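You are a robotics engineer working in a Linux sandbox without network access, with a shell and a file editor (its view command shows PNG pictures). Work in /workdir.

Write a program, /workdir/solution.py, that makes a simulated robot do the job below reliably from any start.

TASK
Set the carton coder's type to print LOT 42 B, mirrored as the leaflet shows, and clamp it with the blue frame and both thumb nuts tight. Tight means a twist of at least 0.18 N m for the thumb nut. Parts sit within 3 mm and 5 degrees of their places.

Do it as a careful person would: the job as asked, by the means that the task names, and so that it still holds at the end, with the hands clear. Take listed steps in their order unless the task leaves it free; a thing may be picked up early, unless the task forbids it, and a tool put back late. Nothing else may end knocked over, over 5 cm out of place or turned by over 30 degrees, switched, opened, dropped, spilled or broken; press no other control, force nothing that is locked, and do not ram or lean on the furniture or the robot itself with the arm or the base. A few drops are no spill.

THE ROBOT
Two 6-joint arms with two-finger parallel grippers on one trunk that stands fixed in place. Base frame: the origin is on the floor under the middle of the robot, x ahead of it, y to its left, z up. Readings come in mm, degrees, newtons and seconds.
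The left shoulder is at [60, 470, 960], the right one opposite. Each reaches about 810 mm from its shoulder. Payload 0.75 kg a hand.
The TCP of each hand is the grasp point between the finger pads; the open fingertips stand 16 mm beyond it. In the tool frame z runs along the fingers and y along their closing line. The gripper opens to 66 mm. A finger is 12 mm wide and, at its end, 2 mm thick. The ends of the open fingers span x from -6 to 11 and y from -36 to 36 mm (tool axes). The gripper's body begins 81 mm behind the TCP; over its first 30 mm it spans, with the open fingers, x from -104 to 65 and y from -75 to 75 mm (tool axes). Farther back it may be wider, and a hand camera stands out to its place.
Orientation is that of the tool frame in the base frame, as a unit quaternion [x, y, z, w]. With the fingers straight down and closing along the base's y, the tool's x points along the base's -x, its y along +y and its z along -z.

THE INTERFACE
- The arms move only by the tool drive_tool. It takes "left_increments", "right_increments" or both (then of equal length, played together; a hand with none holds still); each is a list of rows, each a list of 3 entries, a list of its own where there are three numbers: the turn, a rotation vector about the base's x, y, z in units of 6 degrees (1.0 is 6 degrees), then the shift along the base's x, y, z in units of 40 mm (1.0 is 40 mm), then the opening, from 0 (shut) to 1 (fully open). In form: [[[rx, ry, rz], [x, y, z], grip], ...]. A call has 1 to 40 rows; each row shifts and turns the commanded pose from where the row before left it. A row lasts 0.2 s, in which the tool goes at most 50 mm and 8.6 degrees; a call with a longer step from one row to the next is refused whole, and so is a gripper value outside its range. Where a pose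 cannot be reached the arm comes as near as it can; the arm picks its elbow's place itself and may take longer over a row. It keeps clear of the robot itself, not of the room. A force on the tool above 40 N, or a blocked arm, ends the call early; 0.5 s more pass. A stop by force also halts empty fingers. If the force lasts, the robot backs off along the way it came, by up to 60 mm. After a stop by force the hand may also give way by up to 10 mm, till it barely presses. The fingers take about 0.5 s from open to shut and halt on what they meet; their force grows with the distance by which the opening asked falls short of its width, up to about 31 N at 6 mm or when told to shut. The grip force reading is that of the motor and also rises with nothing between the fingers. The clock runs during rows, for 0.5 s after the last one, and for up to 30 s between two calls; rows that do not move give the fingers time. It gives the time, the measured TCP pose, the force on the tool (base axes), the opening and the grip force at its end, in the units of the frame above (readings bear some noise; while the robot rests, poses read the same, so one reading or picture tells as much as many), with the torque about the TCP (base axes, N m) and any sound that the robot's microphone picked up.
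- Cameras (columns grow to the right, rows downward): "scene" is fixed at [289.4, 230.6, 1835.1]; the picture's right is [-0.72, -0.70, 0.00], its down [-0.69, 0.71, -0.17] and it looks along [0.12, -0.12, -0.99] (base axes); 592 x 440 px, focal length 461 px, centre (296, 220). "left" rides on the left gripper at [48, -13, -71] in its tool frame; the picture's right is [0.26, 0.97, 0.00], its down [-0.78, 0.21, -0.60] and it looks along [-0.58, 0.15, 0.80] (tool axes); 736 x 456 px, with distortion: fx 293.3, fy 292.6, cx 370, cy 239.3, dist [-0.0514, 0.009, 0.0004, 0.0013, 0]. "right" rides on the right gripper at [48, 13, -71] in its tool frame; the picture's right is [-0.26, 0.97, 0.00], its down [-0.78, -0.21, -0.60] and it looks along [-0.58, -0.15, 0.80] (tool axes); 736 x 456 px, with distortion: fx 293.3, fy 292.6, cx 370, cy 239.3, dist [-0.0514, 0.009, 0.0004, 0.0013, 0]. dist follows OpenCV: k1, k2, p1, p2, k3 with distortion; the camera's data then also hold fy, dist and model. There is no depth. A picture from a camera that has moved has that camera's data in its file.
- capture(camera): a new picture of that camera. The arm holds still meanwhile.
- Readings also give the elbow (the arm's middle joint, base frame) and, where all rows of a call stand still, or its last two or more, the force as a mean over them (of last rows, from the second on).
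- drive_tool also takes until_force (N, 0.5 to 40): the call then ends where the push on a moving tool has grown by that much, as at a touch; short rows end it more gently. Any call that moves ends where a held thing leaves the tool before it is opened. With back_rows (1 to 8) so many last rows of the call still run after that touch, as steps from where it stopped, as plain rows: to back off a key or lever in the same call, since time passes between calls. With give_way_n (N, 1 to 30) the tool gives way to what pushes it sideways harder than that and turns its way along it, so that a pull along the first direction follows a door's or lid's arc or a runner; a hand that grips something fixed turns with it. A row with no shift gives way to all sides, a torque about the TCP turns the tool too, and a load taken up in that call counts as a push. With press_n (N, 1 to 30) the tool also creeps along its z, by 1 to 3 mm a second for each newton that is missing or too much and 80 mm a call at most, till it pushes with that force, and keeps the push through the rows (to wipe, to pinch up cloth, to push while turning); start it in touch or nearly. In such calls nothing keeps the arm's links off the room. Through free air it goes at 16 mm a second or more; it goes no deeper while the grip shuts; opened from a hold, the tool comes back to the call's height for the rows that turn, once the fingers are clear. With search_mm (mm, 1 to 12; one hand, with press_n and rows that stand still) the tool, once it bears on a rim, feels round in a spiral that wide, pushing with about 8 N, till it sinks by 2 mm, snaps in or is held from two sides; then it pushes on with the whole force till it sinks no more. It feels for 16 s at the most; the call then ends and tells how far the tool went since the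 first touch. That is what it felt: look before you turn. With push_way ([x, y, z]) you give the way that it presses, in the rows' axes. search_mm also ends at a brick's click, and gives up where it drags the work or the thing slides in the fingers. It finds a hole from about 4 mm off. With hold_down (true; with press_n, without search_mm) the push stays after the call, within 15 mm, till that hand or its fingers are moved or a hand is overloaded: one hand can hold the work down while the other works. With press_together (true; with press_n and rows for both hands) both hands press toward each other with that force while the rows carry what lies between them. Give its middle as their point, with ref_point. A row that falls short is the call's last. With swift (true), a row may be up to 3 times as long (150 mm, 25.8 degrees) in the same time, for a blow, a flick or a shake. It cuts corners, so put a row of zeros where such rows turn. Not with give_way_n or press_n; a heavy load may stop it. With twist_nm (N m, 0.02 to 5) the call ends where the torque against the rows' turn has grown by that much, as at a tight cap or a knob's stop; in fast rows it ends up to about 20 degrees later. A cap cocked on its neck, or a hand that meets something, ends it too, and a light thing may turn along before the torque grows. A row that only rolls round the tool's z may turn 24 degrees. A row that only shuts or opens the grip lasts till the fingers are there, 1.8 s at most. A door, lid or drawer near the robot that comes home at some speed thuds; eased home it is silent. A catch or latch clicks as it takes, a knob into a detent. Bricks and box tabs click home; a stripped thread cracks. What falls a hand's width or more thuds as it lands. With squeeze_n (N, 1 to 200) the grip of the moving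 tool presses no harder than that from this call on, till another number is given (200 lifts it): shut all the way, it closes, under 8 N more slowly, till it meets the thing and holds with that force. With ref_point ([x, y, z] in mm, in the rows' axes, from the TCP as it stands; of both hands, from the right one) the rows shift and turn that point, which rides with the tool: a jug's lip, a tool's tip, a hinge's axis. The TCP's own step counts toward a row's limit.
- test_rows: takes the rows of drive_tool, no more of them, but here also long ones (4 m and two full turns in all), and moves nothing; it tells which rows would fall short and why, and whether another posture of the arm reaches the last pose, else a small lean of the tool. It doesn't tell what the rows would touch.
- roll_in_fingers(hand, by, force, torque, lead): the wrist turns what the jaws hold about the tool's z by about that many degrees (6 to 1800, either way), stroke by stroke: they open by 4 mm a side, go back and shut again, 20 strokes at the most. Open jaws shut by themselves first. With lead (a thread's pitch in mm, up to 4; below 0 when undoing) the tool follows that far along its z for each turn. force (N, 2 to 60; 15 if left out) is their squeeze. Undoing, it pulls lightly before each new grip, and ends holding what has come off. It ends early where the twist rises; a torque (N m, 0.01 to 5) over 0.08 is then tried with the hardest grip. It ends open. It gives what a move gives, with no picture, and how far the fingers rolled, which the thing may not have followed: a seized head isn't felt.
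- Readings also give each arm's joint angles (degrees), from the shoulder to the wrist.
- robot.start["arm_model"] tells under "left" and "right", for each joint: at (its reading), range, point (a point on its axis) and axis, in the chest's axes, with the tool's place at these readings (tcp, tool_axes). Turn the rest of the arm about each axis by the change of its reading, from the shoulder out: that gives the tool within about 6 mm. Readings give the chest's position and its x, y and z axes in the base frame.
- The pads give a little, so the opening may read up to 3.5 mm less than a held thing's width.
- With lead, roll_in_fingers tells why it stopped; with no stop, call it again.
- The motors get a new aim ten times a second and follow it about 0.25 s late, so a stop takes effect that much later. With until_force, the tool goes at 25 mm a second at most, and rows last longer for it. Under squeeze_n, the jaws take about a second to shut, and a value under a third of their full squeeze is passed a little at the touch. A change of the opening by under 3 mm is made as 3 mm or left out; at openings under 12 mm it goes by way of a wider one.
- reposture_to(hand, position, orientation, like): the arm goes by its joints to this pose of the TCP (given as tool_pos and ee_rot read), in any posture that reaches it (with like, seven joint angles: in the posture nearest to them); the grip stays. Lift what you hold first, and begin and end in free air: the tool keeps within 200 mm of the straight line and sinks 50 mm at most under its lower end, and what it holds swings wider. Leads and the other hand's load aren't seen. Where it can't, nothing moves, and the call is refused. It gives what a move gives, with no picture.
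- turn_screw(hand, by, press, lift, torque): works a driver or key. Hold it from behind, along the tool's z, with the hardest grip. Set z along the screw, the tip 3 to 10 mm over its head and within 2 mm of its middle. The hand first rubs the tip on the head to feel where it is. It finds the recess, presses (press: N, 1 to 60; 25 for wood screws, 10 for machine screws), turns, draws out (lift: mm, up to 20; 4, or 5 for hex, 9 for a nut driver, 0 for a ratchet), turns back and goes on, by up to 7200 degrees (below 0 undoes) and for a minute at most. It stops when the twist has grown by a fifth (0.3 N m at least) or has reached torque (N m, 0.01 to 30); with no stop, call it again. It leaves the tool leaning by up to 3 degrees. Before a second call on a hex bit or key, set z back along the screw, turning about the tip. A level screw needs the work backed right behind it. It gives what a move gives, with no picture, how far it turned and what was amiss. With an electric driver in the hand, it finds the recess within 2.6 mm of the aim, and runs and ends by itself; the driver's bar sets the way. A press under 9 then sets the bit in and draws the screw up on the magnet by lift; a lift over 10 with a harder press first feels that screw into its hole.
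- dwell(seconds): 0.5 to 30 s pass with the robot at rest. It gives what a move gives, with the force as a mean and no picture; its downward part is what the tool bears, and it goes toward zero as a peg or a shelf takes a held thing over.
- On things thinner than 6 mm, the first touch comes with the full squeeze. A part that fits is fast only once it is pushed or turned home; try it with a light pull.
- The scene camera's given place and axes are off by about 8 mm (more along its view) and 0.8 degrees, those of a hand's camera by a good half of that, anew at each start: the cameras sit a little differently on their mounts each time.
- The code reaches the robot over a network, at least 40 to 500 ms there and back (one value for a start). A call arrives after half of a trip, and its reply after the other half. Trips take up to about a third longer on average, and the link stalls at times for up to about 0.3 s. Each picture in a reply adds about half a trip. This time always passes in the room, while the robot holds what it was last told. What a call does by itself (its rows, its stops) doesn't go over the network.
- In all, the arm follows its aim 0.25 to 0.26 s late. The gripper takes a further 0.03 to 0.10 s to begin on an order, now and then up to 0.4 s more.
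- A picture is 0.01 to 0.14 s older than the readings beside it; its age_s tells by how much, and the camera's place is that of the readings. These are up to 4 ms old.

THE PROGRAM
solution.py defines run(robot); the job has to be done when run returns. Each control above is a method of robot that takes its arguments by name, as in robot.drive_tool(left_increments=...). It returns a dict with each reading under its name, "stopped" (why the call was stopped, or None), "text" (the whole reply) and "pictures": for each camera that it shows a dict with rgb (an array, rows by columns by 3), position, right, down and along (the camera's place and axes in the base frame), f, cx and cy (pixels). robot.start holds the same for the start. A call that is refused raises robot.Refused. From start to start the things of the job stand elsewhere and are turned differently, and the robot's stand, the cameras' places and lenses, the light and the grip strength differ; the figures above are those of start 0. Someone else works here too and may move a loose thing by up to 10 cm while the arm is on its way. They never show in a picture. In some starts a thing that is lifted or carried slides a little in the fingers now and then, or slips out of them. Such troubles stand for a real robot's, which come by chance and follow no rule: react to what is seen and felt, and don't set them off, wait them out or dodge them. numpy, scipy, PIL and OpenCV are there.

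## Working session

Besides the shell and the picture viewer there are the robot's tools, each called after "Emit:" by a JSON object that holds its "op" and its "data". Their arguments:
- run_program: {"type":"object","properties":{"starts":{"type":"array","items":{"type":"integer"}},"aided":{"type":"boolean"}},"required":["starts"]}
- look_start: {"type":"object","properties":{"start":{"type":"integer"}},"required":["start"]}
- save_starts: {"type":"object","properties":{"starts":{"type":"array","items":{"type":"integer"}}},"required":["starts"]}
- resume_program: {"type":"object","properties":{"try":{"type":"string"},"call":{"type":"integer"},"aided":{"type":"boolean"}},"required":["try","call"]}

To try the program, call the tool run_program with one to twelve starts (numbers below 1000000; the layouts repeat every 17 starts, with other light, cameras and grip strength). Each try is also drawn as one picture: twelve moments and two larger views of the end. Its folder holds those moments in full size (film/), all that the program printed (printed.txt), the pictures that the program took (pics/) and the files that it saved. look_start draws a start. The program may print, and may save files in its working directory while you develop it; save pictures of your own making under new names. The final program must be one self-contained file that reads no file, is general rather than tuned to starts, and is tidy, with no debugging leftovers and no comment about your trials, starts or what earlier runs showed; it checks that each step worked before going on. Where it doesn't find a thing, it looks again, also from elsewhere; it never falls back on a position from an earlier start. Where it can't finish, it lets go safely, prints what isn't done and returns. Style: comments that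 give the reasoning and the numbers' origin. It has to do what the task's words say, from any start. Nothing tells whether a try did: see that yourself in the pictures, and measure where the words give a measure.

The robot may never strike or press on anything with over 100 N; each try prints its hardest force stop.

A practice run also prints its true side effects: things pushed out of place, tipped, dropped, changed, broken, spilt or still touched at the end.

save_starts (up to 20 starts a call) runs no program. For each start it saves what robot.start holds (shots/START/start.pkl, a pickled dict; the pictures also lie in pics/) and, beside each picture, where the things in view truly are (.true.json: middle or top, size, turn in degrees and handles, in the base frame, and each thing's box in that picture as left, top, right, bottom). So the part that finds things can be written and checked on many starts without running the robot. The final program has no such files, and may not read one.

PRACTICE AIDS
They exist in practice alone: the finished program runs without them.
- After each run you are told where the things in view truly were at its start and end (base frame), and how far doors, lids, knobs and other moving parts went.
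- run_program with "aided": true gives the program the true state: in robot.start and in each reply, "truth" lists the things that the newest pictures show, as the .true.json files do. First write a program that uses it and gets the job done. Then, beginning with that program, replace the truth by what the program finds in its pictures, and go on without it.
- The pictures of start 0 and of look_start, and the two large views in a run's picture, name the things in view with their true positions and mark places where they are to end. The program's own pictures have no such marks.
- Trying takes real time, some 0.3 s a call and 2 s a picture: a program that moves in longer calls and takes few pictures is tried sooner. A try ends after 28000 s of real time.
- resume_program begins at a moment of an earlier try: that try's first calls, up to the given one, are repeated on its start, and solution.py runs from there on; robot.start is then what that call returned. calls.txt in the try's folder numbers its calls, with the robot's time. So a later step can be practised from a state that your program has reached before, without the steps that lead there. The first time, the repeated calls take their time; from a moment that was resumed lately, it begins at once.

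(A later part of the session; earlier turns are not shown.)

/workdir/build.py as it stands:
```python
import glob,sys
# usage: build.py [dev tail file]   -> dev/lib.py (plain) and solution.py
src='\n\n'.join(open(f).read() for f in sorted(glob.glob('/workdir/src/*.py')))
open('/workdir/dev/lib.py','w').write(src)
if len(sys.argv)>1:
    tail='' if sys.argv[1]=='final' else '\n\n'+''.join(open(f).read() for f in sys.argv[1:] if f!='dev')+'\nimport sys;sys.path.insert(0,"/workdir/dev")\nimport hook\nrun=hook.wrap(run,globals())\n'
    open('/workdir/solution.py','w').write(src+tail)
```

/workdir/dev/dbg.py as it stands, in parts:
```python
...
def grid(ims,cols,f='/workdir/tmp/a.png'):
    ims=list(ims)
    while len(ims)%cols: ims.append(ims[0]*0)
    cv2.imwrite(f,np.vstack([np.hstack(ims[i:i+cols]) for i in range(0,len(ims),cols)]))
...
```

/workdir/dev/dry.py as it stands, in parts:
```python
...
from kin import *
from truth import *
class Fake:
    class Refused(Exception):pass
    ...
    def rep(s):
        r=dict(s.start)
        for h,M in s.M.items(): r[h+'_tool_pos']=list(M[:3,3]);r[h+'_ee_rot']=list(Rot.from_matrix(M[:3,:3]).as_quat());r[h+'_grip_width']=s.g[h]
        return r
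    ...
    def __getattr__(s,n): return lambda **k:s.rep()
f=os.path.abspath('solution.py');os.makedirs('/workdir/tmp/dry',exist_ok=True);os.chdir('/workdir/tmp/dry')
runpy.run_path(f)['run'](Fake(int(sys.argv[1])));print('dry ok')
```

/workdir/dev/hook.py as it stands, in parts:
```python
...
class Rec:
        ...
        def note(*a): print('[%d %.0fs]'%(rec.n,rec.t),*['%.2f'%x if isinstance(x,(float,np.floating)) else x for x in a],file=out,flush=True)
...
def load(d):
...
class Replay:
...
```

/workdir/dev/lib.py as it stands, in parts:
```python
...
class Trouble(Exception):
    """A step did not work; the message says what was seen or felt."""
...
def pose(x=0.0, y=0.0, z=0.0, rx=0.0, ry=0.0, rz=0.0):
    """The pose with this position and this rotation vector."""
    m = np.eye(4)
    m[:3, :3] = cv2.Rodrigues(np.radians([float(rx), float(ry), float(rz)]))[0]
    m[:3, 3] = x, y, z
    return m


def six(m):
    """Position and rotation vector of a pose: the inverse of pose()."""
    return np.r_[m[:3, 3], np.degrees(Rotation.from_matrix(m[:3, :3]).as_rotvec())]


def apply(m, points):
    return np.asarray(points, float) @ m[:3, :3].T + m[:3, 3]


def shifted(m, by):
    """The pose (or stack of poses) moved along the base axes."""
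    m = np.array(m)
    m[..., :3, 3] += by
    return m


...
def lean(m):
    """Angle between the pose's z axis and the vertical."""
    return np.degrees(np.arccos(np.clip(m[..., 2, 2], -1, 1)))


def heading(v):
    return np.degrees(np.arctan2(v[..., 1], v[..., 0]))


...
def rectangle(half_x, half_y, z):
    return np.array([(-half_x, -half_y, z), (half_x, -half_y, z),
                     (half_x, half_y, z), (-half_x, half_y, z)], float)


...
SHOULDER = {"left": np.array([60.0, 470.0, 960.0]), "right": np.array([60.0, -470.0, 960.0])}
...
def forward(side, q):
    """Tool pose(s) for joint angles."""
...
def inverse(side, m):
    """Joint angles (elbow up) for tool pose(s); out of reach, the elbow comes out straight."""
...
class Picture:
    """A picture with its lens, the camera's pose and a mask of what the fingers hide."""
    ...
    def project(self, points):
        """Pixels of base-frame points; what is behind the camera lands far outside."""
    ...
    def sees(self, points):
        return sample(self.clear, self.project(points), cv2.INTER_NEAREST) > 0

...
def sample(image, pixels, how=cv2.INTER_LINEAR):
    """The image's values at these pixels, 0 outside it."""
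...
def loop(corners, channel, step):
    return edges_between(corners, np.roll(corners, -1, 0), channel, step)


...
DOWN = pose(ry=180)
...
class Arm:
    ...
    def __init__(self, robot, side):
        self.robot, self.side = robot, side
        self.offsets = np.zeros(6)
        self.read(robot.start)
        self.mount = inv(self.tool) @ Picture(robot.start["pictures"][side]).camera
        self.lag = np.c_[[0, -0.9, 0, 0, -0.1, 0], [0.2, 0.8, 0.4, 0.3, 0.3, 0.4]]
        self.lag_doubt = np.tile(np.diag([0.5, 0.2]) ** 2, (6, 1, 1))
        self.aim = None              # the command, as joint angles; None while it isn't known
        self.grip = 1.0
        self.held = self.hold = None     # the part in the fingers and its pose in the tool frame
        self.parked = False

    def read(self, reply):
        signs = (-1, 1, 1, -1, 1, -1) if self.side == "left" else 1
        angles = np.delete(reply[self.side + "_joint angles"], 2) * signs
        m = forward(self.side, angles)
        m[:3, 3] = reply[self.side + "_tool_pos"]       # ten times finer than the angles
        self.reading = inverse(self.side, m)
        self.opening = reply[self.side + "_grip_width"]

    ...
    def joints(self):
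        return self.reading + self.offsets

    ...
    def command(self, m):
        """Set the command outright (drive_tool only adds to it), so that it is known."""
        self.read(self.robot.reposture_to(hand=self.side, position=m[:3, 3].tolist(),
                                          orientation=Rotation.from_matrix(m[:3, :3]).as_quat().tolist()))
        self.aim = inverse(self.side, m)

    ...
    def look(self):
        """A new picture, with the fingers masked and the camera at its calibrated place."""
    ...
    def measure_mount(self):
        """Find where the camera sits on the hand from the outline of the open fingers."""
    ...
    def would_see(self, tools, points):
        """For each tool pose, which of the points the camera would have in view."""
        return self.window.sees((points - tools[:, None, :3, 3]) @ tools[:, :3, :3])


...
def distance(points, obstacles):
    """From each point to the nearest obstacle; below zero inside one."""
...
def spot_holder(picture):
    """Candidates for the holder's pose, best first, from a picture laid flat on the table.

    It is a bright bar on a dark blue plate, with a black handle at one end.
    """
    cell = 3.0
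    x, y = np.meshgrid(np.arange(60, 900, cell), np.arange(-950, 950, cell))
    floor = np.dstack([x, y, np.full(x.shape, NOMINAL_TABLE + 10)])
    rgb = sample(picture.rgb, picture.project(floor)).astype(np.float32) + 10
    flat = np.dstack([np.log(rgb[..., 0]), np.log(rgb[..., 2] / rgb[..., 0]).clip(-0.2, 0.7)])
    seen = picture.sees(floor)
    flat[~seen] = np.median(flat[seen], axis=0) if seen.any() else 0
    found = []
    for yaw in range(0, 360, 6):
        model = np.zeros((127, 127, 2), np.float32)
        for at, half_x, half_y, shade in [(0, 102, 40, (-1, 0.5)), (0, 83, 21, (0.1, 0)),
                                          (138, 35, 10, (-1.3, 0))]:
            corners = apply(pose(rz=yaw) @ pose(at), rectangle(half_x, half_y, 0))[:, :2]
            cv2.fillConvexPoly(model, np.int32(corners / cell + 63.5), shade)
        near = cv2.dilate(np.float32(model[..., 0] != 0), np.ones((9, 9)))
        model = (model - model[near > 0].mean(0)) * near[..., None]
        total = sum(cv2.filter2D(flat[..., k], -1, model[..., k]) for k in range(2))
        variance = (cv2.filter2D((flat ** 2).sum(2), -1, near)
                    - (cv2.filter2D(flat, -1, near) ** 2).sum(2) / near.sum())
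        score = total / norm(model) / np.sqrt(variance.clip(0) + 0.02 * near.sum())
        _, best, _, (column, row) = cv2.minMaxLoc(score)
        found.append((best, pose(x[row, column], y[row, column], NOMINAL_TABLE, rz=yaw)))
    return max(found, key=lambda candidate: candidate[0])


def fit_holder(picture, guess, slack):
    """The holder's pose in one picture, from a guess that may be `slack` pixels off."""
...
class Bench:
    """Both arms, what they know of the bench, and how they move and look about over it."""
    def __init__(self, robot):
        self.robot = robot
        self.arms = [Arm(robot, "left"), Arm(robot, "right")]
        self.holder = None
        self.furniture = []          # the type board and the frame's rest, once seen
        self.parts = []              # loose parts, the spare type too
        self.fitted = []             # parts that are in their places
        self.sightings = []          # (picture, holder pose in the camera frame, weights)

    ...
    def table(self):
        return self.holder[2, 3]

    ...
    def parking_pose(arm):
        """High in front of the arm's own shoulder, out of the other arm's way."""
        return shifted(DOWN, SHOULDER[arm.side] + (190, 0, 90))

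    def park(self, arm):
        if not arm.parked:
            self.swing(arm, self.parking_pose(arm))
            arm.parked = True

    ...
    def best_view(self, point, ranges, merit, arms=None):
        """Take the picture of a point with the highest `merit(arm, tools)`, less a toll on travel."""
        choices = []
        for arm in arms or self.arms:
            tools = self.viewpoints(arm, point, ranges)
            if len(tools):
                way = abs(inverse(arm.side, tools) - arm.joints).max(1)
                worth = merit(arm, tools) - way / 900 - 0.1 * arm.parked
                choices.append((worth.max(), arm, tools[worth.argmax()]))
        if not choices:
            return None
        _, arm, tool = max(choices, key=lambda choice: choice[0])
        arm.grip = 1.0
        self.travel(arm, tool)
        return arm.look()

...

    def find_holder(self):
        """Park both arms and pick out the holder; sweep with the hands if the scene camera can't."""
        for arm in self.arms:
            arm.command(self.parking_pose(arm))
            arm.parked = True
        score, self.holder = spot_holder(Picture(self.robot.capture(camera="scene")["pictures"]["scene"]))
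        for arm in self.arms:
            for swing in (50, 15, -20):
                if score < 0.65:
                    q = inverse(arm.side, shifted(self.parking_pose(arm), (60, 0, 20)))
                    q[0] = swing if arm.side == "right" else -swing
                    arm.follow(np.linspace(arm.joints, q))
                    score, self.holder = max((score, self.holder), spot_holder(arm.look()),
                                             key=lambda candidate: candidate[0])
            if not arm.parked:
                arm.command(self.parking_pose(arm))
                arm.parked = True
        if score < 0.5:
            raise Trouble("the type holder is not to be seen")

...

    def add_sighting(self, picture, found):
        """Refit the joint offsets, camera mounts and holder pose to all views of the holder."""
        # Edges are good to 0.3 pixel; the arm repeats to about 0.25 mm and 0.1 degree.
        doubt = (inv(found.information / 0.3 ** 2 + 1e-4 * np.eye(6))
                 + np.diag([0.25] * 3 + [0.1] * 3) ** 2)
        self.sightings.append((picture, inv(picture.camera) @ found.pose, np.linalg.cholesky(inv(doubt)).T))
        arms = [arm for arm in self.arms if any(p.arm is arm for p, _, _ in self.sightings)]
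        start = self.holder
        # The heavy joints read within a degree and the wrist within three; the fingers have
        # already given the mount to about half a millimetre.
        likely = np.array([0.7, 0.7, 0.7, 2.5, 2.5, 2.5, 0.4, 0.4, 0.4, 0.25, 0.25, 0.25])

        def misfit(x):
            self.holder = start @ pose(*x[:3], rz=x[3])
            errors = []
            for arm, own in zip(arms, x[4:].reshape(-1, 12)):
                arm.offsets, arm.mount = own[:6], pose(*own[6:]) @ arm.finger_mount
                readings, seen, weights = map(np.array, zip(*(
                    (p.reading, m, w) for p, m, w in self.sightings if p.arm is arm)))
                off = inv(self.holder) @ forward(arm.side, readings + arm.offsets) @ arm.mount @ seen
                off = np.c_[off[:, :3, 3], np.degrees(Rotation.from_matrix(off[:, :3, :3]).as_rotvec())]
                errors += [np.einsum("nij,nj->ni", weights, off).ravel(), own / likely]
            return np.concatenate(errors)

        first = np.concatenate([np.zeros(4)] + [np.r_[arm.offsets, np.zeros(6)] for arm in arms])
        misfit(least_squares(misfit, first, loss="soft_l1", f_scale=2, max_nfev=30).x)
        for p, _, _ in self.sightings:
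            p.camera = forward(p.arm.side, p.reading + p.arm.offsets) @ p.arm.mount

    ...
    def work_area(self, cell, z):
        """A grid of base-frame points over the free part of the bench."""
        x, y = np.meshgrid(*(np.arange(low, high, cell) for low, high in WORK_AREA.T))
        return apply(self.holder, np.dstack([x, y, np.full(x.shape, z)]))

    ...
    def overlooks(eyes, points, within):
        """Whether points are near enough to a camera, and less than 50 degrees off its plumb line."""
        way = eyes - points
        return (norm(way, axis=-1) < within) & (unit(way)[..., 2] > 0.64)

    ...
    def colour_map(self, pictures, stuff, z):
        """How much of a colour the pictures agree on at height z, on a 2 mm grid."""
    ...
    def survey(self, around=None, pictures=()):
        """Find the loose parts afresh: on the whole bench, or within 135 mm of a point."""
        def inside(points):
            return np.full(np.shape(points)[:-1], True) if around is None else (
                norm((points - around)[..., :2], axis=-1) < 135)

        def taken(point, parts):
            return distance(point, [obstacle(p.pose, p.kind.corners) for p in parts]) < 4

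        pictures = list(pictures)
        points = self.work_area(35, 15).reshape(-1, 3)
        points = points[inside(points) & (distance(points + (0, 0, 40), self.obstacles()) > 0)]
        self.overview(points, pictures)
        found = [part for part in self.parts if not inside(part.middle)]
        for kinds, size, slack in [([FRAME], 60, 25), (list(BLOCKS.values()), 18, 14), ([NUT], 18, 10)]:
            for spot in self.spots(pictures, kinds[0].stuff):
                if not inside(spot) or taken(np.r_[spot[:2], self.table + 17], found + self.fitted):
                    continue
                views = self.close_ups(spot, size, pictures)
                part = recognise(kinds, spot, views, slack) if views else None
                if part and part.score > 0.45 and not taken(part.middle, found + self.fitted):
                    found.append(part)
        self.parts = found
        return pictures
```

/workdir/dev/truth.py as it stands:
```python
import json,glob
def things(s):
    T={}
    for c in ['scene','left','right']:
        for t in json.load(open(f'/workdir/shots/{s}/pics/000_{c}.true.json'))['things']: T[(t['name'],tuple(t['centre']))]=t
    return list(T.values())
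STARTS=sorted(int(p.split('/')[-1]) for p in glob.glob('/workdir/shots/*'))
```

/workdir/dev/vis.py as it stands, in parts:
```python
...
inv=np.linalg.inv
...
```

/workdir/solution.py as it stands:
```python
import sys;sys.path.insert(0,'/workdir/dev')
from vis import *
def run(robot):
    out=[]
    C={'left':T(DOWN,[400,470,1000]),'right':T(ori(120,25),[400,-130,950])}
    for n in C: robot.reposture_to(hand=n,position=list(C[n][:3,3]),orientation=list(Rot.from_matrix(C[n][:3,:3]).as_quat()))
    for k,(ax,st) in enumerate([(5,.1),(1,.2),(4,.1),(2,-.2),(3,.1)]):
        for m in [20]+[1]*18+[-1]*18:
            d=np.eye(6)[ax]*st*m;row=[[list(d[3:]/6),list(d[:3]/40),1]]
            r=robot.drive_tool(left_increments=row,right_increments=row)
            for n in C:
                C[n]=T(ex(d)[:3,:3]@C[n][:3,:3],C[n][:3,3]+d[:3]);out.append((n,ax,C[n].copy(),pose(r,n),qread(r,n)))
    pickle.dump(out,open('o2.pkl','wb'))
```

```bash
cd /workdir && cat > dev/ed.py <<'E'
def sub(f,a,b):
    f='/workdir/src/'+f+'.py';s=open(f).read();assert s.count(a)==1,(f,s.count(a),a[:60]);open(f,'w').write(s.replace(a,b))
def span(f,a,z,b):
    "replace from a up to (not including) z"
    f='/workdir/src/'+f+'.py';s=open(f).read();assert s.count(a)==1,(f,s.count(a),a[:60]);i=s.index(a);j=s.index(z,i+1) if z else len(s);open(f,'w').write(s[:i]+b+s[j:])
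E
cat > /tmp/e.py <<'E'
import sys;sys.path.insert(0,'/workdir/dev')
from ed import *
sub('e_bench','''"""Candidates for the holder's pose, best first, from a picture laid flat on the table.''','''"""The best match for the holder (score, pose) in a picture laid flat on the table.''')
span('e_bench','    def find_holder','    def add_sighting','''    def wide_pictures(self):
        """The scene camera's picture; then, should that not do, a sweep with each hand."""
        yield Picture(self.robot.capture(camera="scene")["pictures"]["scene"])
        for swing in (55, 25, -5, -35):
            for arm in self.arms:
                q = inverse(arm.side, shifted(self.parking_pose(arm), (120, 0, 20)))
                q[0] = swing if arm.side == "right" else -swing
                arm.command(forward(arm.side, q))
                picture = arm.look()
                self.start_parked(arm)
                yield picture

    def start_parked(self, arm):
        arm.command(self.parking_pose(arm))
        arm.parked = True

    def find_holder(self):
        for arm in self.arms:
            self.start_parked(arm)
        for picture in self.wide_pictures():
            score, guess = spot_holder(picture)
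            arms = sorted(self.arms, key=lambda arm: norm(SHOULDER[arm.side] - guess[:3, 3]))
            if score > 0.35 and self.confirm_holder(arms[0], guess):
                self.workers = [arm for arm in arms if self.calibrate(arm)]
                if self.workers:
                    return
            self.start_parked(arms[0])
        raise Trouble("the type holder is not to be seen")

    def confirm_holder(self, arm, guess):
        """Check a guess by hand camera, from above the tallest thing on the bench (265 mm)."""
        way = guess[:3, 3] - SHOULDER[arm.side]
        out = np.clip(norm(way[:2]) - 110, 200, 490)
        arm.command(pose(*SHOULDER[arm.side], rz=heading(way)) @ pose(out, 0, 100) @ DOWN)
        arm.parked = False
        score, self.holder = spot_holder(arm.look())
        return score > 0.45

    def calibrate(self, arm):
        """Look at the holder from very different postures and work out the arm's errors."""
        def merit(_, tools):
            if arm.window is None:           # the fingers need bright table behind them
                return -tools[:, 2, 2] - (tools @ arm.mount)[:, 2, 2]
            border = apply(self.holder, loop(rectangle(110, 45, 5), "", 30).points)
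            q = inverse(arm.side, tools)[:, None]
            novelty = norm((q - np.array(postures)) / (40, 30, 50, 50, 50, 170), axis=2).min(1)
            return novelty + 6 * arm.would_see(tools, border).mean(1).clip(0, 0.85)

        postures, good = [], 0
        while good < 7 and len(postures) < 5 + good:
            # Until the arm's errors are roughly known, it keeps its distance.
            picture = self.best_view(self.holder[:3, 3], [180, 250] if good else [280], merit, [arm])
            if picture is None:
                break
            postures.append(arm.joints)
            if arm.window is None:
                if not arm.measure_mount():
                    continue
                picture = arm.look()
            found = fit_holder(picture, self.holder, 44 if good < 2 else 20)
            note("holder", arm.side, found.share, found.count, six(inv(self.holder) @ found.pose), arm.joints.round())
            if found.share > 0.7 and found.count > 70:
                self.add_sighting(picture, found)
                good += 1
        return good >= 4

''')
sub('e_bench','for arm in arms or self.arms:','for arm in arms or self.workers:')
sub('e_bench','        self.holder = None\n','        self.workers = []            # the arms that reach the holder and are calibrated\n        self.holder = None\n')
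sub('d_arm','        self.parked = False\n\n    def read','        self.parked = False\n        self.finger_mount = self.window = None      # set by measure_mount\n\n    def read')
sub('e_bench','''                if part and part.score''','''                note("spot", spot.round(), part and (part.kind.name, round(float(part.score), 2), part.middle, round(lean(part.pose))))
                if part and part.score''')
E
python3 /tmp/e.py
python3 - <<'E'
s=open('/workdir/build.py').read()
s=s.replace("open('/workdir/dev/lib.py','w').write(src)","open('/workdir/dev/lib.py','w').write(src+'\\ndef note(*a): print(*a)\\n')")
s=s.replace("    open('/workdir/solution.py'","    if sys.argv[1]=='final': src=''.join(l for l in src.splitlines(True) if not l.strip().startswith('note('))\n    open('/workdir/solution.py'")
open('/workdir/build.py','w').write(s)
E
cat > dev/t_survey.py <<'E'
def run(robot):
    b=Bench(robot);b.find_holder()
    note('H',six(b.holder),[(a.offsets,six(a.mount@inv(a.finger_mount))) for a in b.workers])
    b.survey(pictures=[s[0] for s in b.sightings])
    for a in b.arms: b.park(a);note(a.lag.T)
    tr=robot.capture(camera='scene')['truth']+robot.start['truth']
    for n,c in [('holder',apply(b.holder,(45,0,22)))]+[(p.kind.name,p.middle) for p in b.parts]:
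        t=min([t for t in tr if t['name']!='frame rest'],key=lambda t:norm(c-t['centre']));note(n,t['name'],(c-t['centre']).round(1))
E
cat > dev/replay.py <<'E'
import sys,os,runpy;sys.path.insert(0,'/workdir/dev')
import hook,glob
def replay(run,stop=1e9,f='/workdir/solution.py'):
    "returns the globals and the stack's locals (by function name) where the replay ended"
    d=sorted(glob.glob(f'/workdir/runs/*{run}'))[-1];os.makedirs('/workdir/tmp/dry',exist_ok=True);os.chdir('/workdir/tmp/dry')
    G={};exec(compile(open(f or d+'/solution.py').read(),f or d+'/solution.py','exec'),G);L={}
    try: G['run'](hook.Replay(d,stop))
    except hook.End as e:
        tb=e.__traceback__
        while tb: L[tb.tb_frame.f_code.co_name]=tb.tb_frame.f_locals;tb=tb.tb_next
        print('ended',e,list(L)[2:-1])
    os.chdir('/workdir');return G,L
if __name__=='__main__': replay(sys.argv[1]);print(open('/workdir/tmp/dry/out.txt').read()[-int(sys.argv[2]) if len(sys.argv)>2 else 0:])
E
python3 build.py dev/t_survey.py; sed -i 's/return score > 0.45/return True/' solution.py; python3 dev/dry.py 0 2>&1 | tail -8; cat tmp/dry/out.txt | cut -c1-150| head -5; python3 build.py dev/t_survey.py
```

```text
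    reply = self.robot.drive_tool(**{self.side + "_increments": rows[first:first + 40]})
  File "/workdir/dev/hook.py", line 16, in call
    try: r=getattr(s.r,name)(**k)
           ~~~~~~~~~~~~~~~~~^^^^^
  File "/workdir/dev/dry.py", line 14, in drive_tool
    rows=k.get(h+'_increments',[]);assert len(rows)<=40 and all(np.linalg.norm(a)*6<=8.6 and np.linalg.norm(b)<=1.25 and 0<=g<=1 for a,b,g in rows)
                                          ^^^^^^^^^^^^^^^^^^^^^^^^^^^^^^^^^^^^^^^^^^^^^^^^^^^^^^^^^^^^^^^^^^^^^^^^^^^^^^^^^^^^^^^^^^^^^^^^^^^^^^^^^
AssertionError
[9 0s] holder right 0.16 8 [ -0.58 -53.04   5.05  -5.98  -0.68  -0.16] [ 29.  66.  11.  -1. 104.  29.]
[12 0s] holder right 0.10 10 [ -0.24 -47.87  11.7   -7.94  -0.95  -4.21] [ 32.  65.  11.  -1. 105.  32.]
[15 0s] holder right 0.08 11 [  2.07 -61.    -0.48  -5.7   -1.55  -5.36] [ 33.  64.  11.  -1. 106.  33.]
[18 0s] holder right 0.10 14 [ -0.74 -60.41   9.17  -6.55  -1.05  -5.31] [ 33.  63.  11.  -1. 107.  33.]
```

```bash
cd /workdir && python3 - <<'E'
s=open('dev/dry.py').read()
s=s.replace("r[h+'_grip_width']=s.g[h]","r[h+'_grip_width']=s.g[h];r[h+'_joint angles']=np.insert(lib.inverse(h,M)*([-1,1,1,-1,1,-1] if h=='left' else 1),2,0)").replace("from truth import *","from truth import *\nimport lib")
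open('dev/dry.py','w').write(s)
E
sed -i 's/return score > 0.45/return True/' solution.py; python3 dev/dry.py 0 2>&1 | tail -2; cat tmp/dry/out.txt | cut -c1-150| head -5; python3 build.py dev/t_survey.py
```

```text
                    ~~^~~~~~~~~~~~~~~~~~~~
ValueError: operands could not be broadcast together with shapes (42,1,6) (0,) 
[9 0s] holder right 0.18 38 [-20.    -3.54  -3.1   -1.91   3.57  -4.75] [ 25.  55.  37.  13.  49. 160.]
[12 0s] holder right 0.12 22 [11.44  4.56  0.56  3.   -4.49 -6.38] [  40.   56.   43.  -31.   47. -158.]
[14 0s] holder right 0.21 38 [41.83 35.72 24.9  10.93 -6.79  5.45] [  27.   45.   59.    7.   30. -165.]
[16 0s] holder right 0.17 28 [25.87 36.02 10.94  4.59 -6.6  11.95] [  34.   55.   39.  -12.   48. -161.]
[19 0s] holder right 0.13 27 [ 2.6   3.55  1.47 -0.16 -6.52  6.83] [ 31.  47.  59.  -5.  30. 162.]
```

Emit:
{"op": "run_program", "data": {"starts": [23,5,10], "aided": true}}

```text
start 23: the program ran to its end; ended at 245 s after 99 calls; force stops 0; side effects: none; picture: runs/017_start23/film.png
truly, at the start (base frame, mm): letter b type block middle [504.0, 185.0, 768.0], turned 17.0 degrees; figure two type block middle [546.0, 148.0, 762.0], turned 44.0 degrees; figure four type block middle [568.0, 174.0, 768.0], turned 179.0 degrees; word lot type block middle [330.0, 2.0, 768.0], turned -169.0 degrees; clamp frame middle [416.0, -115.0, 770.0], turned -81.0 degrees; thumb nut middle [584.0, 123.0, 767.0], turned 147.0 degrees; thumb nut middle [460.0, 43.0, 767.0], turned -114.0 degrees; figure one type block middle [417.0, 155.0, 776.0], turned -101.0 degrees; letter a type block middle [439.0, 267.0, 776.0], turned -101.0 degrees; type board middle [420.0, 169.0, 759.0], turned -101.0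 degrees; figure seven type block middle [400.0, 65.0, 776.0], turned -101.0 degrees; type holder middle [519.0, -28.0, 776.0], turned -101.0 degrees; frame rest middle [416.0, -115.0, 761.0], turned -81.0 degrees; marker pen middle [681.0, 193.0, 764.0], turned -3.0 degrees; marker cap middle [682.0, 245.0, 763.0], turned -3.0 degrees; leaflet middle [506.0, -350.0, 887.0], turned -146.0 degrees
truly, at the end (base frame, mm): letter b type block middle [504.0, 185.0, 768.0], turned 17.0 degrees; figure two type block middle [546.0, 148.0, 762.0], turned 44.0 degrees; figure four type block middle [568.0, 174.0, 768.0], turned 179.0 degrees; word lot type block middle [338.0, -63.0, 768.0], turned -167.0 degrees; clamp frame middle [416.0, -115.0, 770.0], turned -81.0 degrees; thumb nut middle [584.0, 123.0, 767.0], turned 147.0 degrees; thumb nut middle [460.0, 43.0, 767.0], turned -114.0 degrees; leaflet middle [506.0, -350.0, 887.0], turned -146.0 degrees; letter a type block middle [439.0, 267.0, 776.0], turned -101.0 degrees; sweet sachet middle [541.0, -537.0, 763.0], turned 159.0 degrees; sweet sachet middle [553.0, -521.0, 757.0], turned 100.0 degrees; sweet sachet middle [562.0, -578.0, 768.0], turned 115.0 degrees; sweet sachet middle [534.0, -636.0, 757.0], turned -121.0 degrees
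truly, parts that move: rear open box tuck flap turns from 10 (shut) to 80 (open) degrees: 62 at the start, 62 to 62 on the way, 62 at the end; rear open box lid turns from 0 (shut) to 115 (open) degrees: 115 at the start, 115 to 115 on the way, 115 at the end

start 5: the program ran to its end; ended at 211 s after 97 calls; force stops 0; side effects: none; picture: runs/017_start5/film.png
truly, at the start (base frame, mm): letter b type block middle [355.0, 372.0, 770.0], turned 160.0 degrees; figure two type block middle [453.0, 225.0, 773.0], turned -54.0 degrees; figure four type block middle [491.0, 233.0, 773.0], turned 15.0 degrees; word lot type block middle [433.0, 62.0, 773.0], turned 8.0 degrees; clamp frame middle [405.0, -179.0, 775.0], turned -88.0 degrees; thumb nut middle [416.0, 401.0, 772.0], turned 51.0 degrees; thumb nut middle [548.0, 206.0, 772.0], turned -97.0 degrees; letter a type block middle [359.0, 267.0, 781.0], turned -86.0 degrees; figure seven type block middle [375.0, 62.0, 781.0], turned -86.0 degrees; figure one type block middle [368.0, 152.0, 781.0], turned -86.0 degrees; type board middle [366.0, 167.0, 764.0], turned -86.0 degrees; frame rest middle [405.0, -179.0, 766.0], turned -88.0 degrees; type holder middle [515.0, 3.0, 781.0], turned -86.0 degrees; marker cap middle [599.0, 310.0, 768.0], turned 12.0 degrees; marker pen middle [611.0, 259.0, 769.0], turned 12.0 degrees
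truly, at the end (base frame, mm): letter b type block middle [355.0, 372.0, 770.0], turned 160.0 degrees; figure two type block middle [453.0, 225.0, 773.0], turned -54.0 degrees; figure four type block middle [491.0, 233.0, 773.0], turned 15.0 degrees; word lot type block middle [433.0, 62.0, 773.0], turned 8.0 degrees; clamp frame middle [405.0, -179.0, 775.0], turned -88.0 degrees; thumb nut middle [416.0, 401.0, 772.0], turned 51.0 degrees; thumb nut middle [548.0, 206.0, 772.0], turned -97.0 degrees; letter a type block middle [359.0, 267.0, 781.0], turned -86.0 degrees; leaflet middle [588.0, -310.0, 892.0], turned -131.0 degrees; type board middle [366.0, 167.0, 764.0], turned -86.0 degrees; figure one type block middle [368.0, 152.0, 781.0], turned -86.0 degrees; frame rest middle [405.0, -179.0, 766.0], turned -88.0 degrees
truly, parts that move: rear open box tuck flap turns from 10 (shut) to 80 (open) degrees: 62 at the start, 62 to 62 on the way, 62 at the end; rear open box lid turns from 0 (shut) to 115 (open) degrees: 115 at the start, 115 to 115 on the way, 115 at the end

start 10: the program ran to its end; ended at 232 s after 100 calls; force stops 0; side effects: none; picture: runs/017_start10/film.png
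truly, at the start (base frame, mm): letter b type block middle [268.0, 106.0, 762.0], turned 149.0 degrees; figure two type block middle [403.0, 247.0, 762.0], turned 97.0 degrees; figure four type block middle [473.0, 134.0, 762.0], turned -117.0 degrees; word lot type block middle [492.0, -111.0, 767.0], turned 162.0 degrees; clamp frame middle [579.0, -236.0, 763.0], turned -29.0 degrees; thumb nut middle [448.0, -185.0, 760.0], turned -79.0 degrees; thumb nut middle [431.0, 75.0, 760.0], turned -13.0 degrees; figure seven type block middle [442.0, -59.0, 770.0], turned -58.0 degrees; figure one type block middle [394.0, 18.0, 770.0], turned -58.0 degrees; type board middle [386.0, 30.0, 752.0], turned -58.0 degrees; letter a type block middle [332.0, 115.0, 770.0], turned -58.0 degrees; type holder middle [591.0, -69.0, 770.0], turned -57.0 degrees; frame rest middle [579.0, -236.0, 754.0], turned -29.0 degrees; marker cap middle [518.0, 240.0, 756.0], turned 41.0 degrees; marker pen middle [553.0, 201.0, 757.0], turned 41.0 degrees
truly, at the end (base frame, mm): letter b type block middle [268.0, 106.0, 762.0], turned 149.0 degrees; figure two type block middle [334.0, 245.0, 762.0], turned 95.0 degrees; figure four type block middle [473.0, 134.0, 762.0], turned -117.0 degrees; word lot type block middle [492.0, -111.0, 767.0], turned 162.0 degrees; clamp frame middle [579.0, -236.0, 763.0], turned -29.0 degrees; thumb nut middle [448.0, -185.0, 760.0], turned -79.0 degrees; thumb nut middle [431.0, 75.0, 760.0], turned -13.0 degrees
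truly, parts that move: rear open box tuck flap turns from 10 (shut) to 80 (open) degrees: 62 at the start, 62 to 62 on the way, 62 at the end; rear open box lid turns from 0 (shut) to 115 (open) degrees: 115 at the start, 115 to 115 on the way, 115 at the end; rear open box right dust flap turns from 0 (shut) to 150 (open) degrees: 112 at the start, 112 to 112 on the way, 112 at the end; rear open box left dust flap turns from 0 (shut) to 150 (open) degrees: 112 at the start, 112 to 112 on the way, 112 at the end
```

```bash
cd /workdir; for d in $(ls -d runs/* | tail -3); do echo $d; cut -c1-220 $d/out.txt; done
```

```text
runs/017_start10
[9 14s] holder right 0.96 191 [-0.48 13.46 -6.92 -1.98 -1.48 -2.15] [43. 47. 45.  0. 89.  3.]
[11 20s] holder right 0.99 201 [ 7.11 -0.57  0.17 -0.08 -0.01 -0.33] [  44.   25.  101.  -42.   12. -107.]
[14 31s] holder right 0.97 206 [-3.68 -0.34  0.41 -0.07  0.67  0.4 ] [ 32.  26.  98.  50.  20. 142.]
[16 35s] holder right 0.99 202 [-1.39  1.37  1.22  0.6  -0.24  0.05] [ 45.  36.  70.  -9.  46. 153.]
[18 38s] holder right 0.93 191 [-0.46  0.62  1.85  0.02  0.66  0.  ] [ 19.  54.  47.  45.  70. 118.]
[20 47s] holder right 0.98 208 [-0.11 -0.97 -0.87  0.04 -0.33 -0.05] [ 52.  52.  62. -49.  52. -70.]
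[22 50s] holder right 0.99 195 [ 0.12 -0.41 -0.13 -0.05 -0.23 -0.16] [  35.   36.   70.   10.   46. -154.]
[27 61s] holder left 0.99 198 [-10.71  -9.49  -3.47   0.51   1.35  -2.3 ] [-37.  47.  47. -18.  62. -96.]
[30 72s] holder left 0.98 205 [ 0.37 -2.27 -0.84  0.23 -0.42 -0.26] [-53.  35.  83.  43.  26. 147.]
[32 75s] holder left 0.96 182 [-0.    0.28 -0.36  0.33 -0.19 -0.02] [-57.  63.  37.  38.  61. 110.]
[34 77s] holder left 0.98 200 [ 0.38  0.6   0.02 -0.04 -0.06  0.08] [-40.  44.  57.  -6.  50. 147.]
[37 88s] holder left 0.95 202 [-0.32 -0.19 -0.2  -0.07  0.16  0.04] [ -43.   32.   88.  -13.   16. -140.]
[39 92s] holder left 0.90 190 [-0.11  2.19 -1.93  1.48 -1.08 -0.54] [-56.  56.  36.  21.  69. -97.]
[41 96s] holder left 0.93 188 [ 0.21  0.03 -0.16 -0.15 -0.26  0.05] [ -30.   41.   72.  -47.   41. -131.]
[41 96s] H [574.78 -27.7  747.64   0.     0.   -56.4 ] [(array([ 0.31,  0.53, -0.87,  0.24, -2.05,  0.87]), array([ 0.23, -0.41,  0.56, -0.32, -0.32,  0.01])), (array([ 0.51,  0.05, -0.12, -0.33, -1.25, -1.79]), array([ 
[60 140s] spot [ 589. -232.  760.] ('frame', 0.83, array([ 589.79, -232.99,  763.34]), 2)
[62 144s] spot [ 503. -103.  748.] ('A', 0.55, array([ 501.98, -109.98,  774.94]), 177)
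[67 158s] spot [404. 247. 748.] ('1', 0.29, array([404.05, 237.85, 778.03]), 9)
[69 163s] spot [481. 135. 748.] ('4', 0.74, array([481.36, 137.04, 761.5 ]), 2)
[73 171s] spot [278. 108. 748.] ('B', 0.77, array([276.1 , 106.33, 760.12]), 0)
[73 171s] spot [341. 118. 748.] ('A', 0.58, array([339.76, 116.35, 770.42]), 2)
[75 180s] spot [396.  21. 748.] ('1', 0.55, array([402.11,  19.49, 769.13]), 2)
[75 180s] spot [452. -53. 748.] ('7', 0.66, array([450.75, -56.58, 768.79]), 1)
[75 180s] spot [440.  78. 748.] ('nut', 0.68, array([438.69,  77.49, 759.91]), 1)
[77 188s] spot [ 458. -181.  748.] ('nut', 0.69, array([ 458.13, -181.46,  759.42]), 1)
[79 192s] spot [171. 190. 748.] ('nut', 0.28, array([169.62, 196.99, 758.84]), 66)
[83 199s] spot [596. 161. 748.] ('nut', 0.23, array([594.54, 160.11, 752.6 ]), 71)
[85 202s] spot [516. 249. 748.] ('nut', 0.46, array([523.62, 246.76, 750.38]), 61)
[85 202s] spot [527. 235. 748.] ('nut', 0.38, array([530.71, 240.74, 759.94]), 63)
[85 202s] spot [581. -87. 748.] ('nut', 0.28, array([585.47, -93.87, 751.83]), 69)
[87 206s] spot [ 405. -163.  748.] ('nut', 0.25, array([ 393.87, -175.57,  747.05]), 3)
[87 206s] spot [542. -29. 748.] ('nut', 0.25, array([533.49, -33.14, 791.55]), 69)
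[87 206s] spot [ 586. -106.  748.] ('nut', 0.31, array([ 594.73, -106.9 ,  755.26]), 179)
[87 206s] spot [522.   1. 748.] ('nut', 0.4, array([512.85,   8.59, 757.88]), 72)
[89 209s] spot [562. -59. 748.] ('nut', 0.19, array([556.27, -54.23, 765.4 ]), 66)
[89 209s] spot [506.  14. 748.] ('nut', 0.39, array([503.13,  23.21, 752.57]), 71)
[91 212s] spot [345. -71. 748.] ('nut', 0.33, array([334.83, -79.03, 755.91]), 66)
[91 212s] spot [ 373. -115.  748.] ('nut', 0.28, array([ 360.88, -121.48,  757.39]), 2)
[91 212s] spot [536.  60. 748.] ('nut', 0.36, array([544.92,  58.84, 765.66]), 69)
[94 221s] spot [ 461. -246.  748.] ('nut', 0.19, array([ 446.43, -248.27,  765.24]), 66)
[94 221s] spot [328. -46. 748.] ('nut', 0.35, array([317.84, -54.93, 757.27]), 68)
[98 227s] spot [ 654. -176.  748.] ('nut', 0.49, array([ 665.39, -164.85,  760.72]), 179)
[98 227s] [[ 0.15 -0.08 -0.55 -0.15 -0.18  0.01]
 [ 0.33  0.64  0.44  0.13  0.11  0.28]]
[99 232s] [[ 0.41 -0.43 -0.29  0.19 -0.11  0.09]
 [ 0.31  0.27  0.4   0.24  0.14  0.37]]
[100 232s] holder type holder [ 8.7  3.8 -0.4]
[100 232s] frame clamp frame [10.8  3.   0.3]
[100 232s] A word lot type block [10.   1.   7.9]
[100 232s] 4 figure four type block [ 8.4  3.  -0.5]
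[100 232s] B letter b type block [ 8.1  0.3 -1.9]
[100 232s] A letter a type block [7.8 1.4 0.4]
[100 232s] 1 figure one type block [ 8.1  1.5 -0.9]
[100 232s] 7 figure seven type block [ 8.8  2.4 -1.2]
[100 232s] nut thumb nut [ 7.7  2.5 -0.1]
[100 232s] nut thumb nut [10.1  3.5 -0.6]
[100 232s] nut marker cap [ 5.6  6.8 -5.6]
[100 232s] nut clamp frame [86.4 71.1 -2.3]
runs/017_start23
[9 15s] holder left 0.97 195 [-5.3  -0.65  5.38  0.46 -0.42  1.4 ] [-45.  49.  41.   0.  91.  16.]
[11 22s] holder left 0.99 202 [ 0.72  1.66  0.8  -0.11 -0.01  0.08] [-53.  24. 104.  60.  20. 128.]
[14 34s] holder left 0.97 206 [ 2.42 -3.24 -1.2  -0.28 -0.14 -0.51] [-31.  27.  98. -59.  31. -73.]
[16 37s] holder left 0.98 191 [-0.22  0.24  0.52  0.    0.    0.03] [ -49.   32.   78.   14.   43. -162.]
[18 41s] holder left 0.92 195 [-0.63  0.8  -0.2   0.21 -0.27  0.19] [ -29.   60.   46.  -47.   60. -121.]
[21 52s] holder left 0.99 207 [-0.24  0.23  0.26 -0.28  0.2  -0.03] [-40.  30.  83.  -8.  38. 149.]
[23 55s] holder left 0.98 202 [ 0.95 -0.12  0.1  -0.37  0.06  0.19] [-66.  48.  59.  47.  70. 110.]
[28 66s] holder right 1.00 211 [ 6.46  1.68 -3.09 -0.11 -2.12  3.49] [42. 48. 45. 23. 70. 81.]
[30 76s] holder right 0.93 184 [-1.89 -2.27  0.74  0.04  0.67  0.62] [ 53.  27.  96. -50.  19. -93.]
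[32 79s] holder right 0.98 202 [-0.53 -0.01 -0.61  0.15  0.31  0.36] [ 66.  50.  54. -45.  69. -67.]
[35 90s] holder right 0.92 181 [ 0.79  0.39  0.48 -0.11  0.05 -0.08] [ 42.  27.  97.  33.  13. 164.]
[37 96s] holder right 0.79 167 [-0.26  1.01 -0.46  0.37  0.61  0.62] [ 54.  35.  76. -16.  44.  79.]
[39 104s] holder right 0.98 192 [ 0.27  0.23  0.5   0.17 -0.28 -0.09] [  43.   36.   70.    5.   45. -144.]
[41 107s] holder right 0.99 205 [-0.17 -0.4   0.06  0.05 -0.07 -0.02] [  53.   47.   69.  -40.   27. -149.]
[41 107s] H [ 530.32   19.71  752.42   -0.     -0.   -100.53] [(array([ 0.63,  0.04,  0.27, -0.29, -0.09,  0.69]), array([-0.07,  0.14,  0.93,  0.  ,  0.18,  0.01])), (array([ 0.38,  0.17, -0.16,  0.53, -2.25,  2.22]), a
[63 162s] spot [ 420. -113.  764.] ('frame', 0.86, array([ 420.14, -113.03,  768.29]), 2)
[63 162s] spot [546. 148. 752.] ('1', 0.84, array([548.79, 151.94, 759.  ]), 83)
[65 168s] spot [345.   6. 752.] ('1', 0.62, array([343.4 ,   6.48, 766.51]), 0)
[67 174s] spot [503. 180. 752.] ('B', 0.78, array([505.  , 188.28, 764.95]), 1)
[71 182s] spot [567. 173. 752.] ('4', 0.76, array([569.09, 177.68, 765.16]), 1)
[73 188s] spot [445. 271. 752.] ('A', 0.59, array([439.04, 270.87, 773.82]), 1)
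[75 193s] spot [417. 168. 752.] ('1', 0.53, array([417.51, 157.07, 772.98]), 1)
[75 193s] spot [398.  72. 752.] ('7', 0.55, array([403.78,  67.59, 773.36]), 178)
[75 193s] spot [462.  46. 752.] ('nut', 0.88, array([462.22,  45.94, 764.54]), 4)
[79 205s] spot [678. 244. 752.] ('nut', 0.43, array([679.42, 242.38, 767.17]), 177)
[79 205s] spot [678. 256. 752.] ('nut', 0.47, array([683.94, 255.01, 757.97]), 68)
[81 208s] spot [589. 130. 752.] ('nut', 0.73, array([585.38, 127.09, 763.91]), 4)
[81 208s] spot [675. 140. 752.] ('nut', 0.23, array([677.25, 139.99, 751.76]), 70)
[81 208s] spot [350. 231. 752.] ('nut', 0.36, array([341.76, 237.86, 764.23]), 68)
[85 215s] spot [388. 436. 752.] ('nut', 0.29, array([376.78, 431.97, 766.4 ]), 64)
[85 215s] spot [362. 296. 752.] ('nut', 0.34, array([353.05, 291.54, 767.6 ]), 73)
[85 215s] spot [392. 457. 752.] ('nut', 0.28, array([383.03, 456.44, 771.21]), 71)
[85 215s] spot [370. 339. 752.] ('nut', 0.36, array([362.75, 342.11, 772.22]), 5)
[85 215s] spot [512.  77. 752.] ('nut', 0.18, array([514.04,  83.09, 774.56]), 70)
[87 220s] spot [318.  60. 752.] ('nut', 0.35, array([303.78,  60.72, 756.35]), 69)
[89 223s] spot [341. 184. 752.] ('nut', 0.34, array([329.37, 193.11, 762.1 ]), 3)
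[89 223s] spot [377. 377. 752.] ('nut', 0.34, array([361.51, 372.44, 759.58]), 70)
[89 223s] spot [493. -27. 752.] ('nut', 0.27, array([497.26, -26.92, 761.71]), 64)
[89 223s] spot [510.  96. 752.] ('nut', 0.33, array([516.19, 107.37, 759.84]), 68)
[89 223s] spot [382. 406. 752.] ('nut', 0.3, array([371.4 , 400.93, 768.61]), 1)
[93 230s] spot [ 278. -158.  752.] ('nut', 0.33, array([ 267.34, -146.51,  766.89]), 69)
[93 230s] spot [297. -52. 752.] ('nut', 0.34, array([280.19, -51.21, 750.29]), 66)
[93 230s] spot [499.   6. 752.] ('nut', 0.24, array([497.64,  -2.88, 756.27]), 1)
[93 230s] spot [507.  45. 752.] ('nut', 0.11, array([510.91,  51.23, 766.79]), 69)
[93 230s] spot [485. -40. 752.] ('nut', 0.28, array([490.39, -44.49, 753.37]), 67)
[95 234s] spot [330. 123. 752.] ('nut', 0.28, array([318.41, 124.1 , 773.37]), 68)
[97 237s] spot [ 287. -107.  752.] ('nut', 0.35, array([ 273.74, -102.35,  756.42]), 68)
[98 244s] [[-0.11 -0.03 -0.72  0.06  0.02 -0.04]
 [ 0.31  0.57  0.49  0.12  0.22  0.29]]
[98 244s] [[-0.05 -0.24 -0.7   0.11  0.07  0.13]
 [ 0.27  0.58  0.63  0.21  0.17  0.41]]
[99 244s] holder type holder [ 3.1  3.5 -1.6]
[99 244s] frame clamp frame [ 4.1  2.  -1.7]
[99 244s] 1 figure two type block [ 2.8  3.9 -3. ]
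[99 244s] 1 word lot type block [13.4  4.5 -1.5]
[99 244s] B letter b type block [ 1.   3.3 -3. ]
[99 244s] 4 figure four type block [ 1.1  3.7 -2.8]
[99 244s] A letter a type block [ 0.   3.9 -2.2]
[99 244s] 1 figure one type block [ 0.5  2.1 -3. ]
[99 244s] 7 figure seven type block [ 3.8  2.6 -2.6]
[99 244s] nut thumb nut [ 2.2  2.9 -2.5]
[99 244s] nut marker cap [ 1.9 10.  -5. ]
[99 244s] nut thumb nut [ 1.4  4.1 -3.1]
runs/017_start5
[9 13s] holder left 0.98 192 [-3.18 -6.63  9.62  0.26 -0.35  1.14] [-46.  41.  55.  -0.  84.  -6.]
[11 20s] holder left 0.97 181 [-3.52  4.5   0.23  1.29  2.01  1.23] [-54.  20. 111.  69.  19. 116.]
[14 31s] holder left 0.94 199 [-2.07  1.62  1.11  0.12 -0.09  0.42] [-29.  23. 107. -67.  29. -62.]
[17 41s] holder left 0.98 198 [-0.97 -0.58 -0.31 -0.33  0.21  0.06] [-40.  24.  92.  -7.  35. 150.]
[19 44s] holder left 0.95 188 [ 0.67  0.27  0.02 -0.02  0.28  0.29] [-63.  49.  71.  52.  59. 101.]
[21 51s] holder left 0.73 153 [-0.83  0.33 -1.05  0.43 -0.24 -0.43] [-50.  24.  94.  17.  35. -77.]
[23 55s] holder left 0.96 204 [-0.53 -0.11 -0.25 -0.36 -0.32  0.11] [ -28.   50.   65.  -51.   55. -112.]
[28 64s] holder right 0.99 209 [-3.59  6.74  3.27  2.23  0.08 -0.47] [45. 53. 34. 21. 74. 87.]
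[30 73s] holder right 0.96 195 [ 3.14 -1.42 -2.68 -0.08 -0.37  0.04] [ 57.  28.  96. -52.  22. -88.]
[32 76s] holder right 1.00 193 [ 0.05  0.62 -1.51  0.3  -0.1   0.42] [ 70.  55.  45. -45.  74. -67.]
[34 84s] holder right 0.97 205 [ 0.94  0.77  0.22  0.03 -0.18 -0.32] [39. 29. 93. 51. 26. 86.]
[36 86s] holder right 0.98 208 [ 0.38 -0.12 -0.   -0.04 -0.39 -0.19] [ 50.  44.  74.  -5.  17. 163.]
[38 94s] holder right 0.88 180 [-1.33  0.28  0.61 -0.14 -0.26 -0.14] [  41.   44.   59.    3.   56. -100.]
[40 98s] holder right 0.99 207 [-0.89 -0.36  0.46  0.23 -0.24  0.02] [  58.   40.   69.  -36.   36. -152.]
[40 98s] H [507.78  46.45 758.88   0.     0.   -86.02] [(array([-0.33, -0.13,  0.25,  0.07,  0.09, -3.02]), array([-0.19, -0.48,  0.3 , -0.03,  0.06, -0.03])), (array([-0.39,  0.13, -0.47,  0.9 ,  2.19,  0.72]), array([-
[55 139s] spot [ 400. -178.  771.] ('frame', 0.84, array([ 401.1 , -180.05,  773.01]), 2)
[59 145s] spot [353. 371. 759.] ('4', 0.83, array([353.16, 369.69, 771.09]), 100)
[61 150s] spot [487. 224. 759.] ('4', 0.62, array([489.06, 230.55, 772.4 ]), 2)
[61 150s] spot [425.  58. 759.] ('LOT', 0.74, array([430.  ,  60.41, 771.39]), 0)
[63 157s] spot [446. 218. 759.] ('2', 0.66, array([450.31, 223.48, 772.28]), 1)
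[67 163s] spot [354. 265. 759.] ('A', 0.76, array([356.23, 265.43, 779.21]), 0)
[67 163s] spot [364. 158. 759.] ('1', 0.37, array([365.48, 152.21, 778.76]), 89)
[67 163s] spot [376.  62. 759.] ('7', 0.64, array([371.39,  60.72, 779.94]), 1)
[69 174s] spot [415. 400. 759.] ('nut', 0.85, array([414.4 , 399.17, 770.28]), 1)
[73 178s] spot [545. 204. 759.] ('nut', 0.82, array([545.32, 203.71, 770.66]), 2)
[77 183s] spot [591. 314. 759.] ('nut', 0.48, array([594.13, 314.28, 774.06]), 175)
[79 185s] spot [618. 197. 759.] ('nut', 0.29, array([626.74, 198.11, 750.99]), 67)
[83 191s] spot [294.   9. 759.] ('nut', 0.33, array([281.58,   7.99, 766.08]), 67)
[83 191s] spot [484.  -8. 759.] ('nut', 0.25, array([486.99, -11.94, 764.56]), 68)
[83 191s] spot [369. 142. 759.] ('nut', 0.32, array([365.95, 145.14, 762.05]), 77)
[83 191s] spot [291.  44. 759.] ('nut', 0.35, array([276.98,  48.38, 763.03]), 66)
[87 196s] spot [393. -95. 759.] ('nut', 0.2, array([394.78, -99.13, 750.13]), 67)
[87 196s] spot [476.  97. 759.] ('nut', 0.15, array([476.93, 102.53, 780.98]), 65)
[87 196s] spot [479. -25. 759.] ('nut', 0.43, array([488.66, -30.66, 768.16]), 64)
[87 196s] spot [481.  24. 759.] ('nut', 0.17, array([479.59,  26.99, 769.61]), 66)
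[87 196s] spot [469. 117. 759.] ('nut', 0.29, array([475.51, 122.63, 770.87]), 65)
[91 202s] spot [282. 178. 759.] ('nut', 0.32, array([267.79, 178.33, 763.66]), 73)
[95 206s] spot [299. -71. 759.] ('nut', 0.4, array([286.18, -78.3 , 762.85]), 66)
[96 211s] [[ 0.1   0.24 -0.76 -0.09  0.08  0.04]
 [ 0.33  0.5   0.44  0.17  0.11  0.33]]
[96 211s] [[ 0.09 -0.27 -0.32  0.25 -0.03  0.27]
 [ 0.39  0.54  0.4   0.3   0.11  0.33]]
[97 211s] holder type holder [-4.1 -1.4 -0.1]
[97 211s] frame clamp frame [-3.9 -1.1 -2. ]
[97 211s] 4 letter b type block [-1.8 -2.3  1.1]
[97 211s] 4 figure four type block [-1.9 -2.4 -0.6]
[97 211s] LOT word lot type block [-3.  -1.6 -1.6]
[97 211s] 2 figure two type block [-2.7 -1.5 -0.7]
[97 211s] A letter a type block [-2.8 -1.6 -1.8]
[97 211s] 7 figure seven type block [-3.6 -1.3 -1.1]
[97 211s] nut thumb nut [-1.6 -1.8 -1.7]
[97 211s] nut thumb nut [-2.7 -2.3 -1.3]
[97 211s] nut marker cap [-4.9  4.3  6.1]
```

```bash
cd /workdir && cat > tmp/s0.py <<'E'
import sys;sys.path.insert(0,'/workdir/dev')
from dbg import *
import hook,lib
lib.note=lambda *a:None
# rebuild calibrated pictures of a run without following its decisions
def pics(run):
    d=sorted(glob.glob(f'/workdir/runs/*{run}'))[-1];R=hook.Replay(d);b=Bench(R);b.find_holder();P=[s[0] for s in b.sightings];n=R.n
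    for name,k,r in R.L:
        n+=1
        if name=='capture':
            if k['camera']=='scene': continue
            a=b.arms[k['camera']=='right'];a.robot=type('R',(),{'capture':staticmethod(lambda camera:r)});P.append(a.look());P[-1].n=n
        else:
            for a in b.arms: a.read(r)
    b.robot=None
    for a in b.arms: a.robot=None
    for p in P: p.channels={}
    return b,P
if __name__=='__main__':
    for r in sys.argv[1:]: pickle.dump(pics(r),open(f'/workdir/tmp/P{r}.pkl','wb'))
E
python3 tmp/s0.py 017_start10 017_start23 017_start5; cat > tmp/s1.py <<'E'
import sys;sys.path.insert(0,'/workdir/dev')
from dbg import *
ims=[]
for r in sys.argv[1:]:
    b,P=pickle.load(open(f'tmp/P{r}.pkl','rb'));P=P[:21];g=b.work_area(2,17)
    W=[p.sees(g)&b.overlooks(p.camera[:3,3],g,430) for p in P]
    im=(sum(w[...,None]*sample(p.rgb,p.project(g)).astype(float) for w,p in zip(W,P))/np.maximum(1,sum(W))[...,None])[...,::-1]
    c=np.dstack([b.colour_map(P,s,17)[1] for s in('paint','dark','brass')])*255
    ims+=[cv2.resize(np.uint8(i[::-1]),None,fx=2.2,fy=2.2) for i in(im,c)]
    for nm,q in dict(table=(-60,100,0),wood=(-70,-130,8),plate=(0,32,4),alu=(0,17,22)).items():
        q=apply(b.holder,[q]);print(nm,[tuple(map(int,sample(cv2.blur(p.rgb,(3,3)),p.project(q))[0])) for p in (P[0],P[3],P[7],P[10]) if p.sees(q)[0]],end=' ')
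    print()
grid(ims,2)
E
python3 tmp/s1.py 017_start10 017_start23 017_start5
```

```text
table [(172, 178, 169), (143, 150, 144), (164, 172, 166)] wood [(115, 91, 66), (133, 102, 71), (128, 97, 64)] plate [(141, 145, 145), (68, 81, 94), (74, 86, 101), (70, 83, 98)] alu [(142, 146, 147), (182, 186, 187), (194, 200, 203), (176, 181, 184)] 
table [(168, 175, 169), (163, 166, 163)] wood [(125, 97, 73), (96, 74, 54), (129, 96, 71)] plate [(163, 169, 178), (65, 78, 94), (59, 70, 84), (59, 71, 88)] alu [(210, 213, 216), (170, 173, 175), (155, 154, 159), (145, 145, 150)] 
table [(135, 147, 144)] wood [(124, 96, 72), (128, 95, 66), (131, 104, 78), (104, 79, 53)] plate [(195, 200, 204), (75, 90, 107), (59, 75, 92), (47, 62, 77)] alu [(210, 216, 218), (181, 185, 187), (153, 163, 168), (116, 123, 128)] 
```

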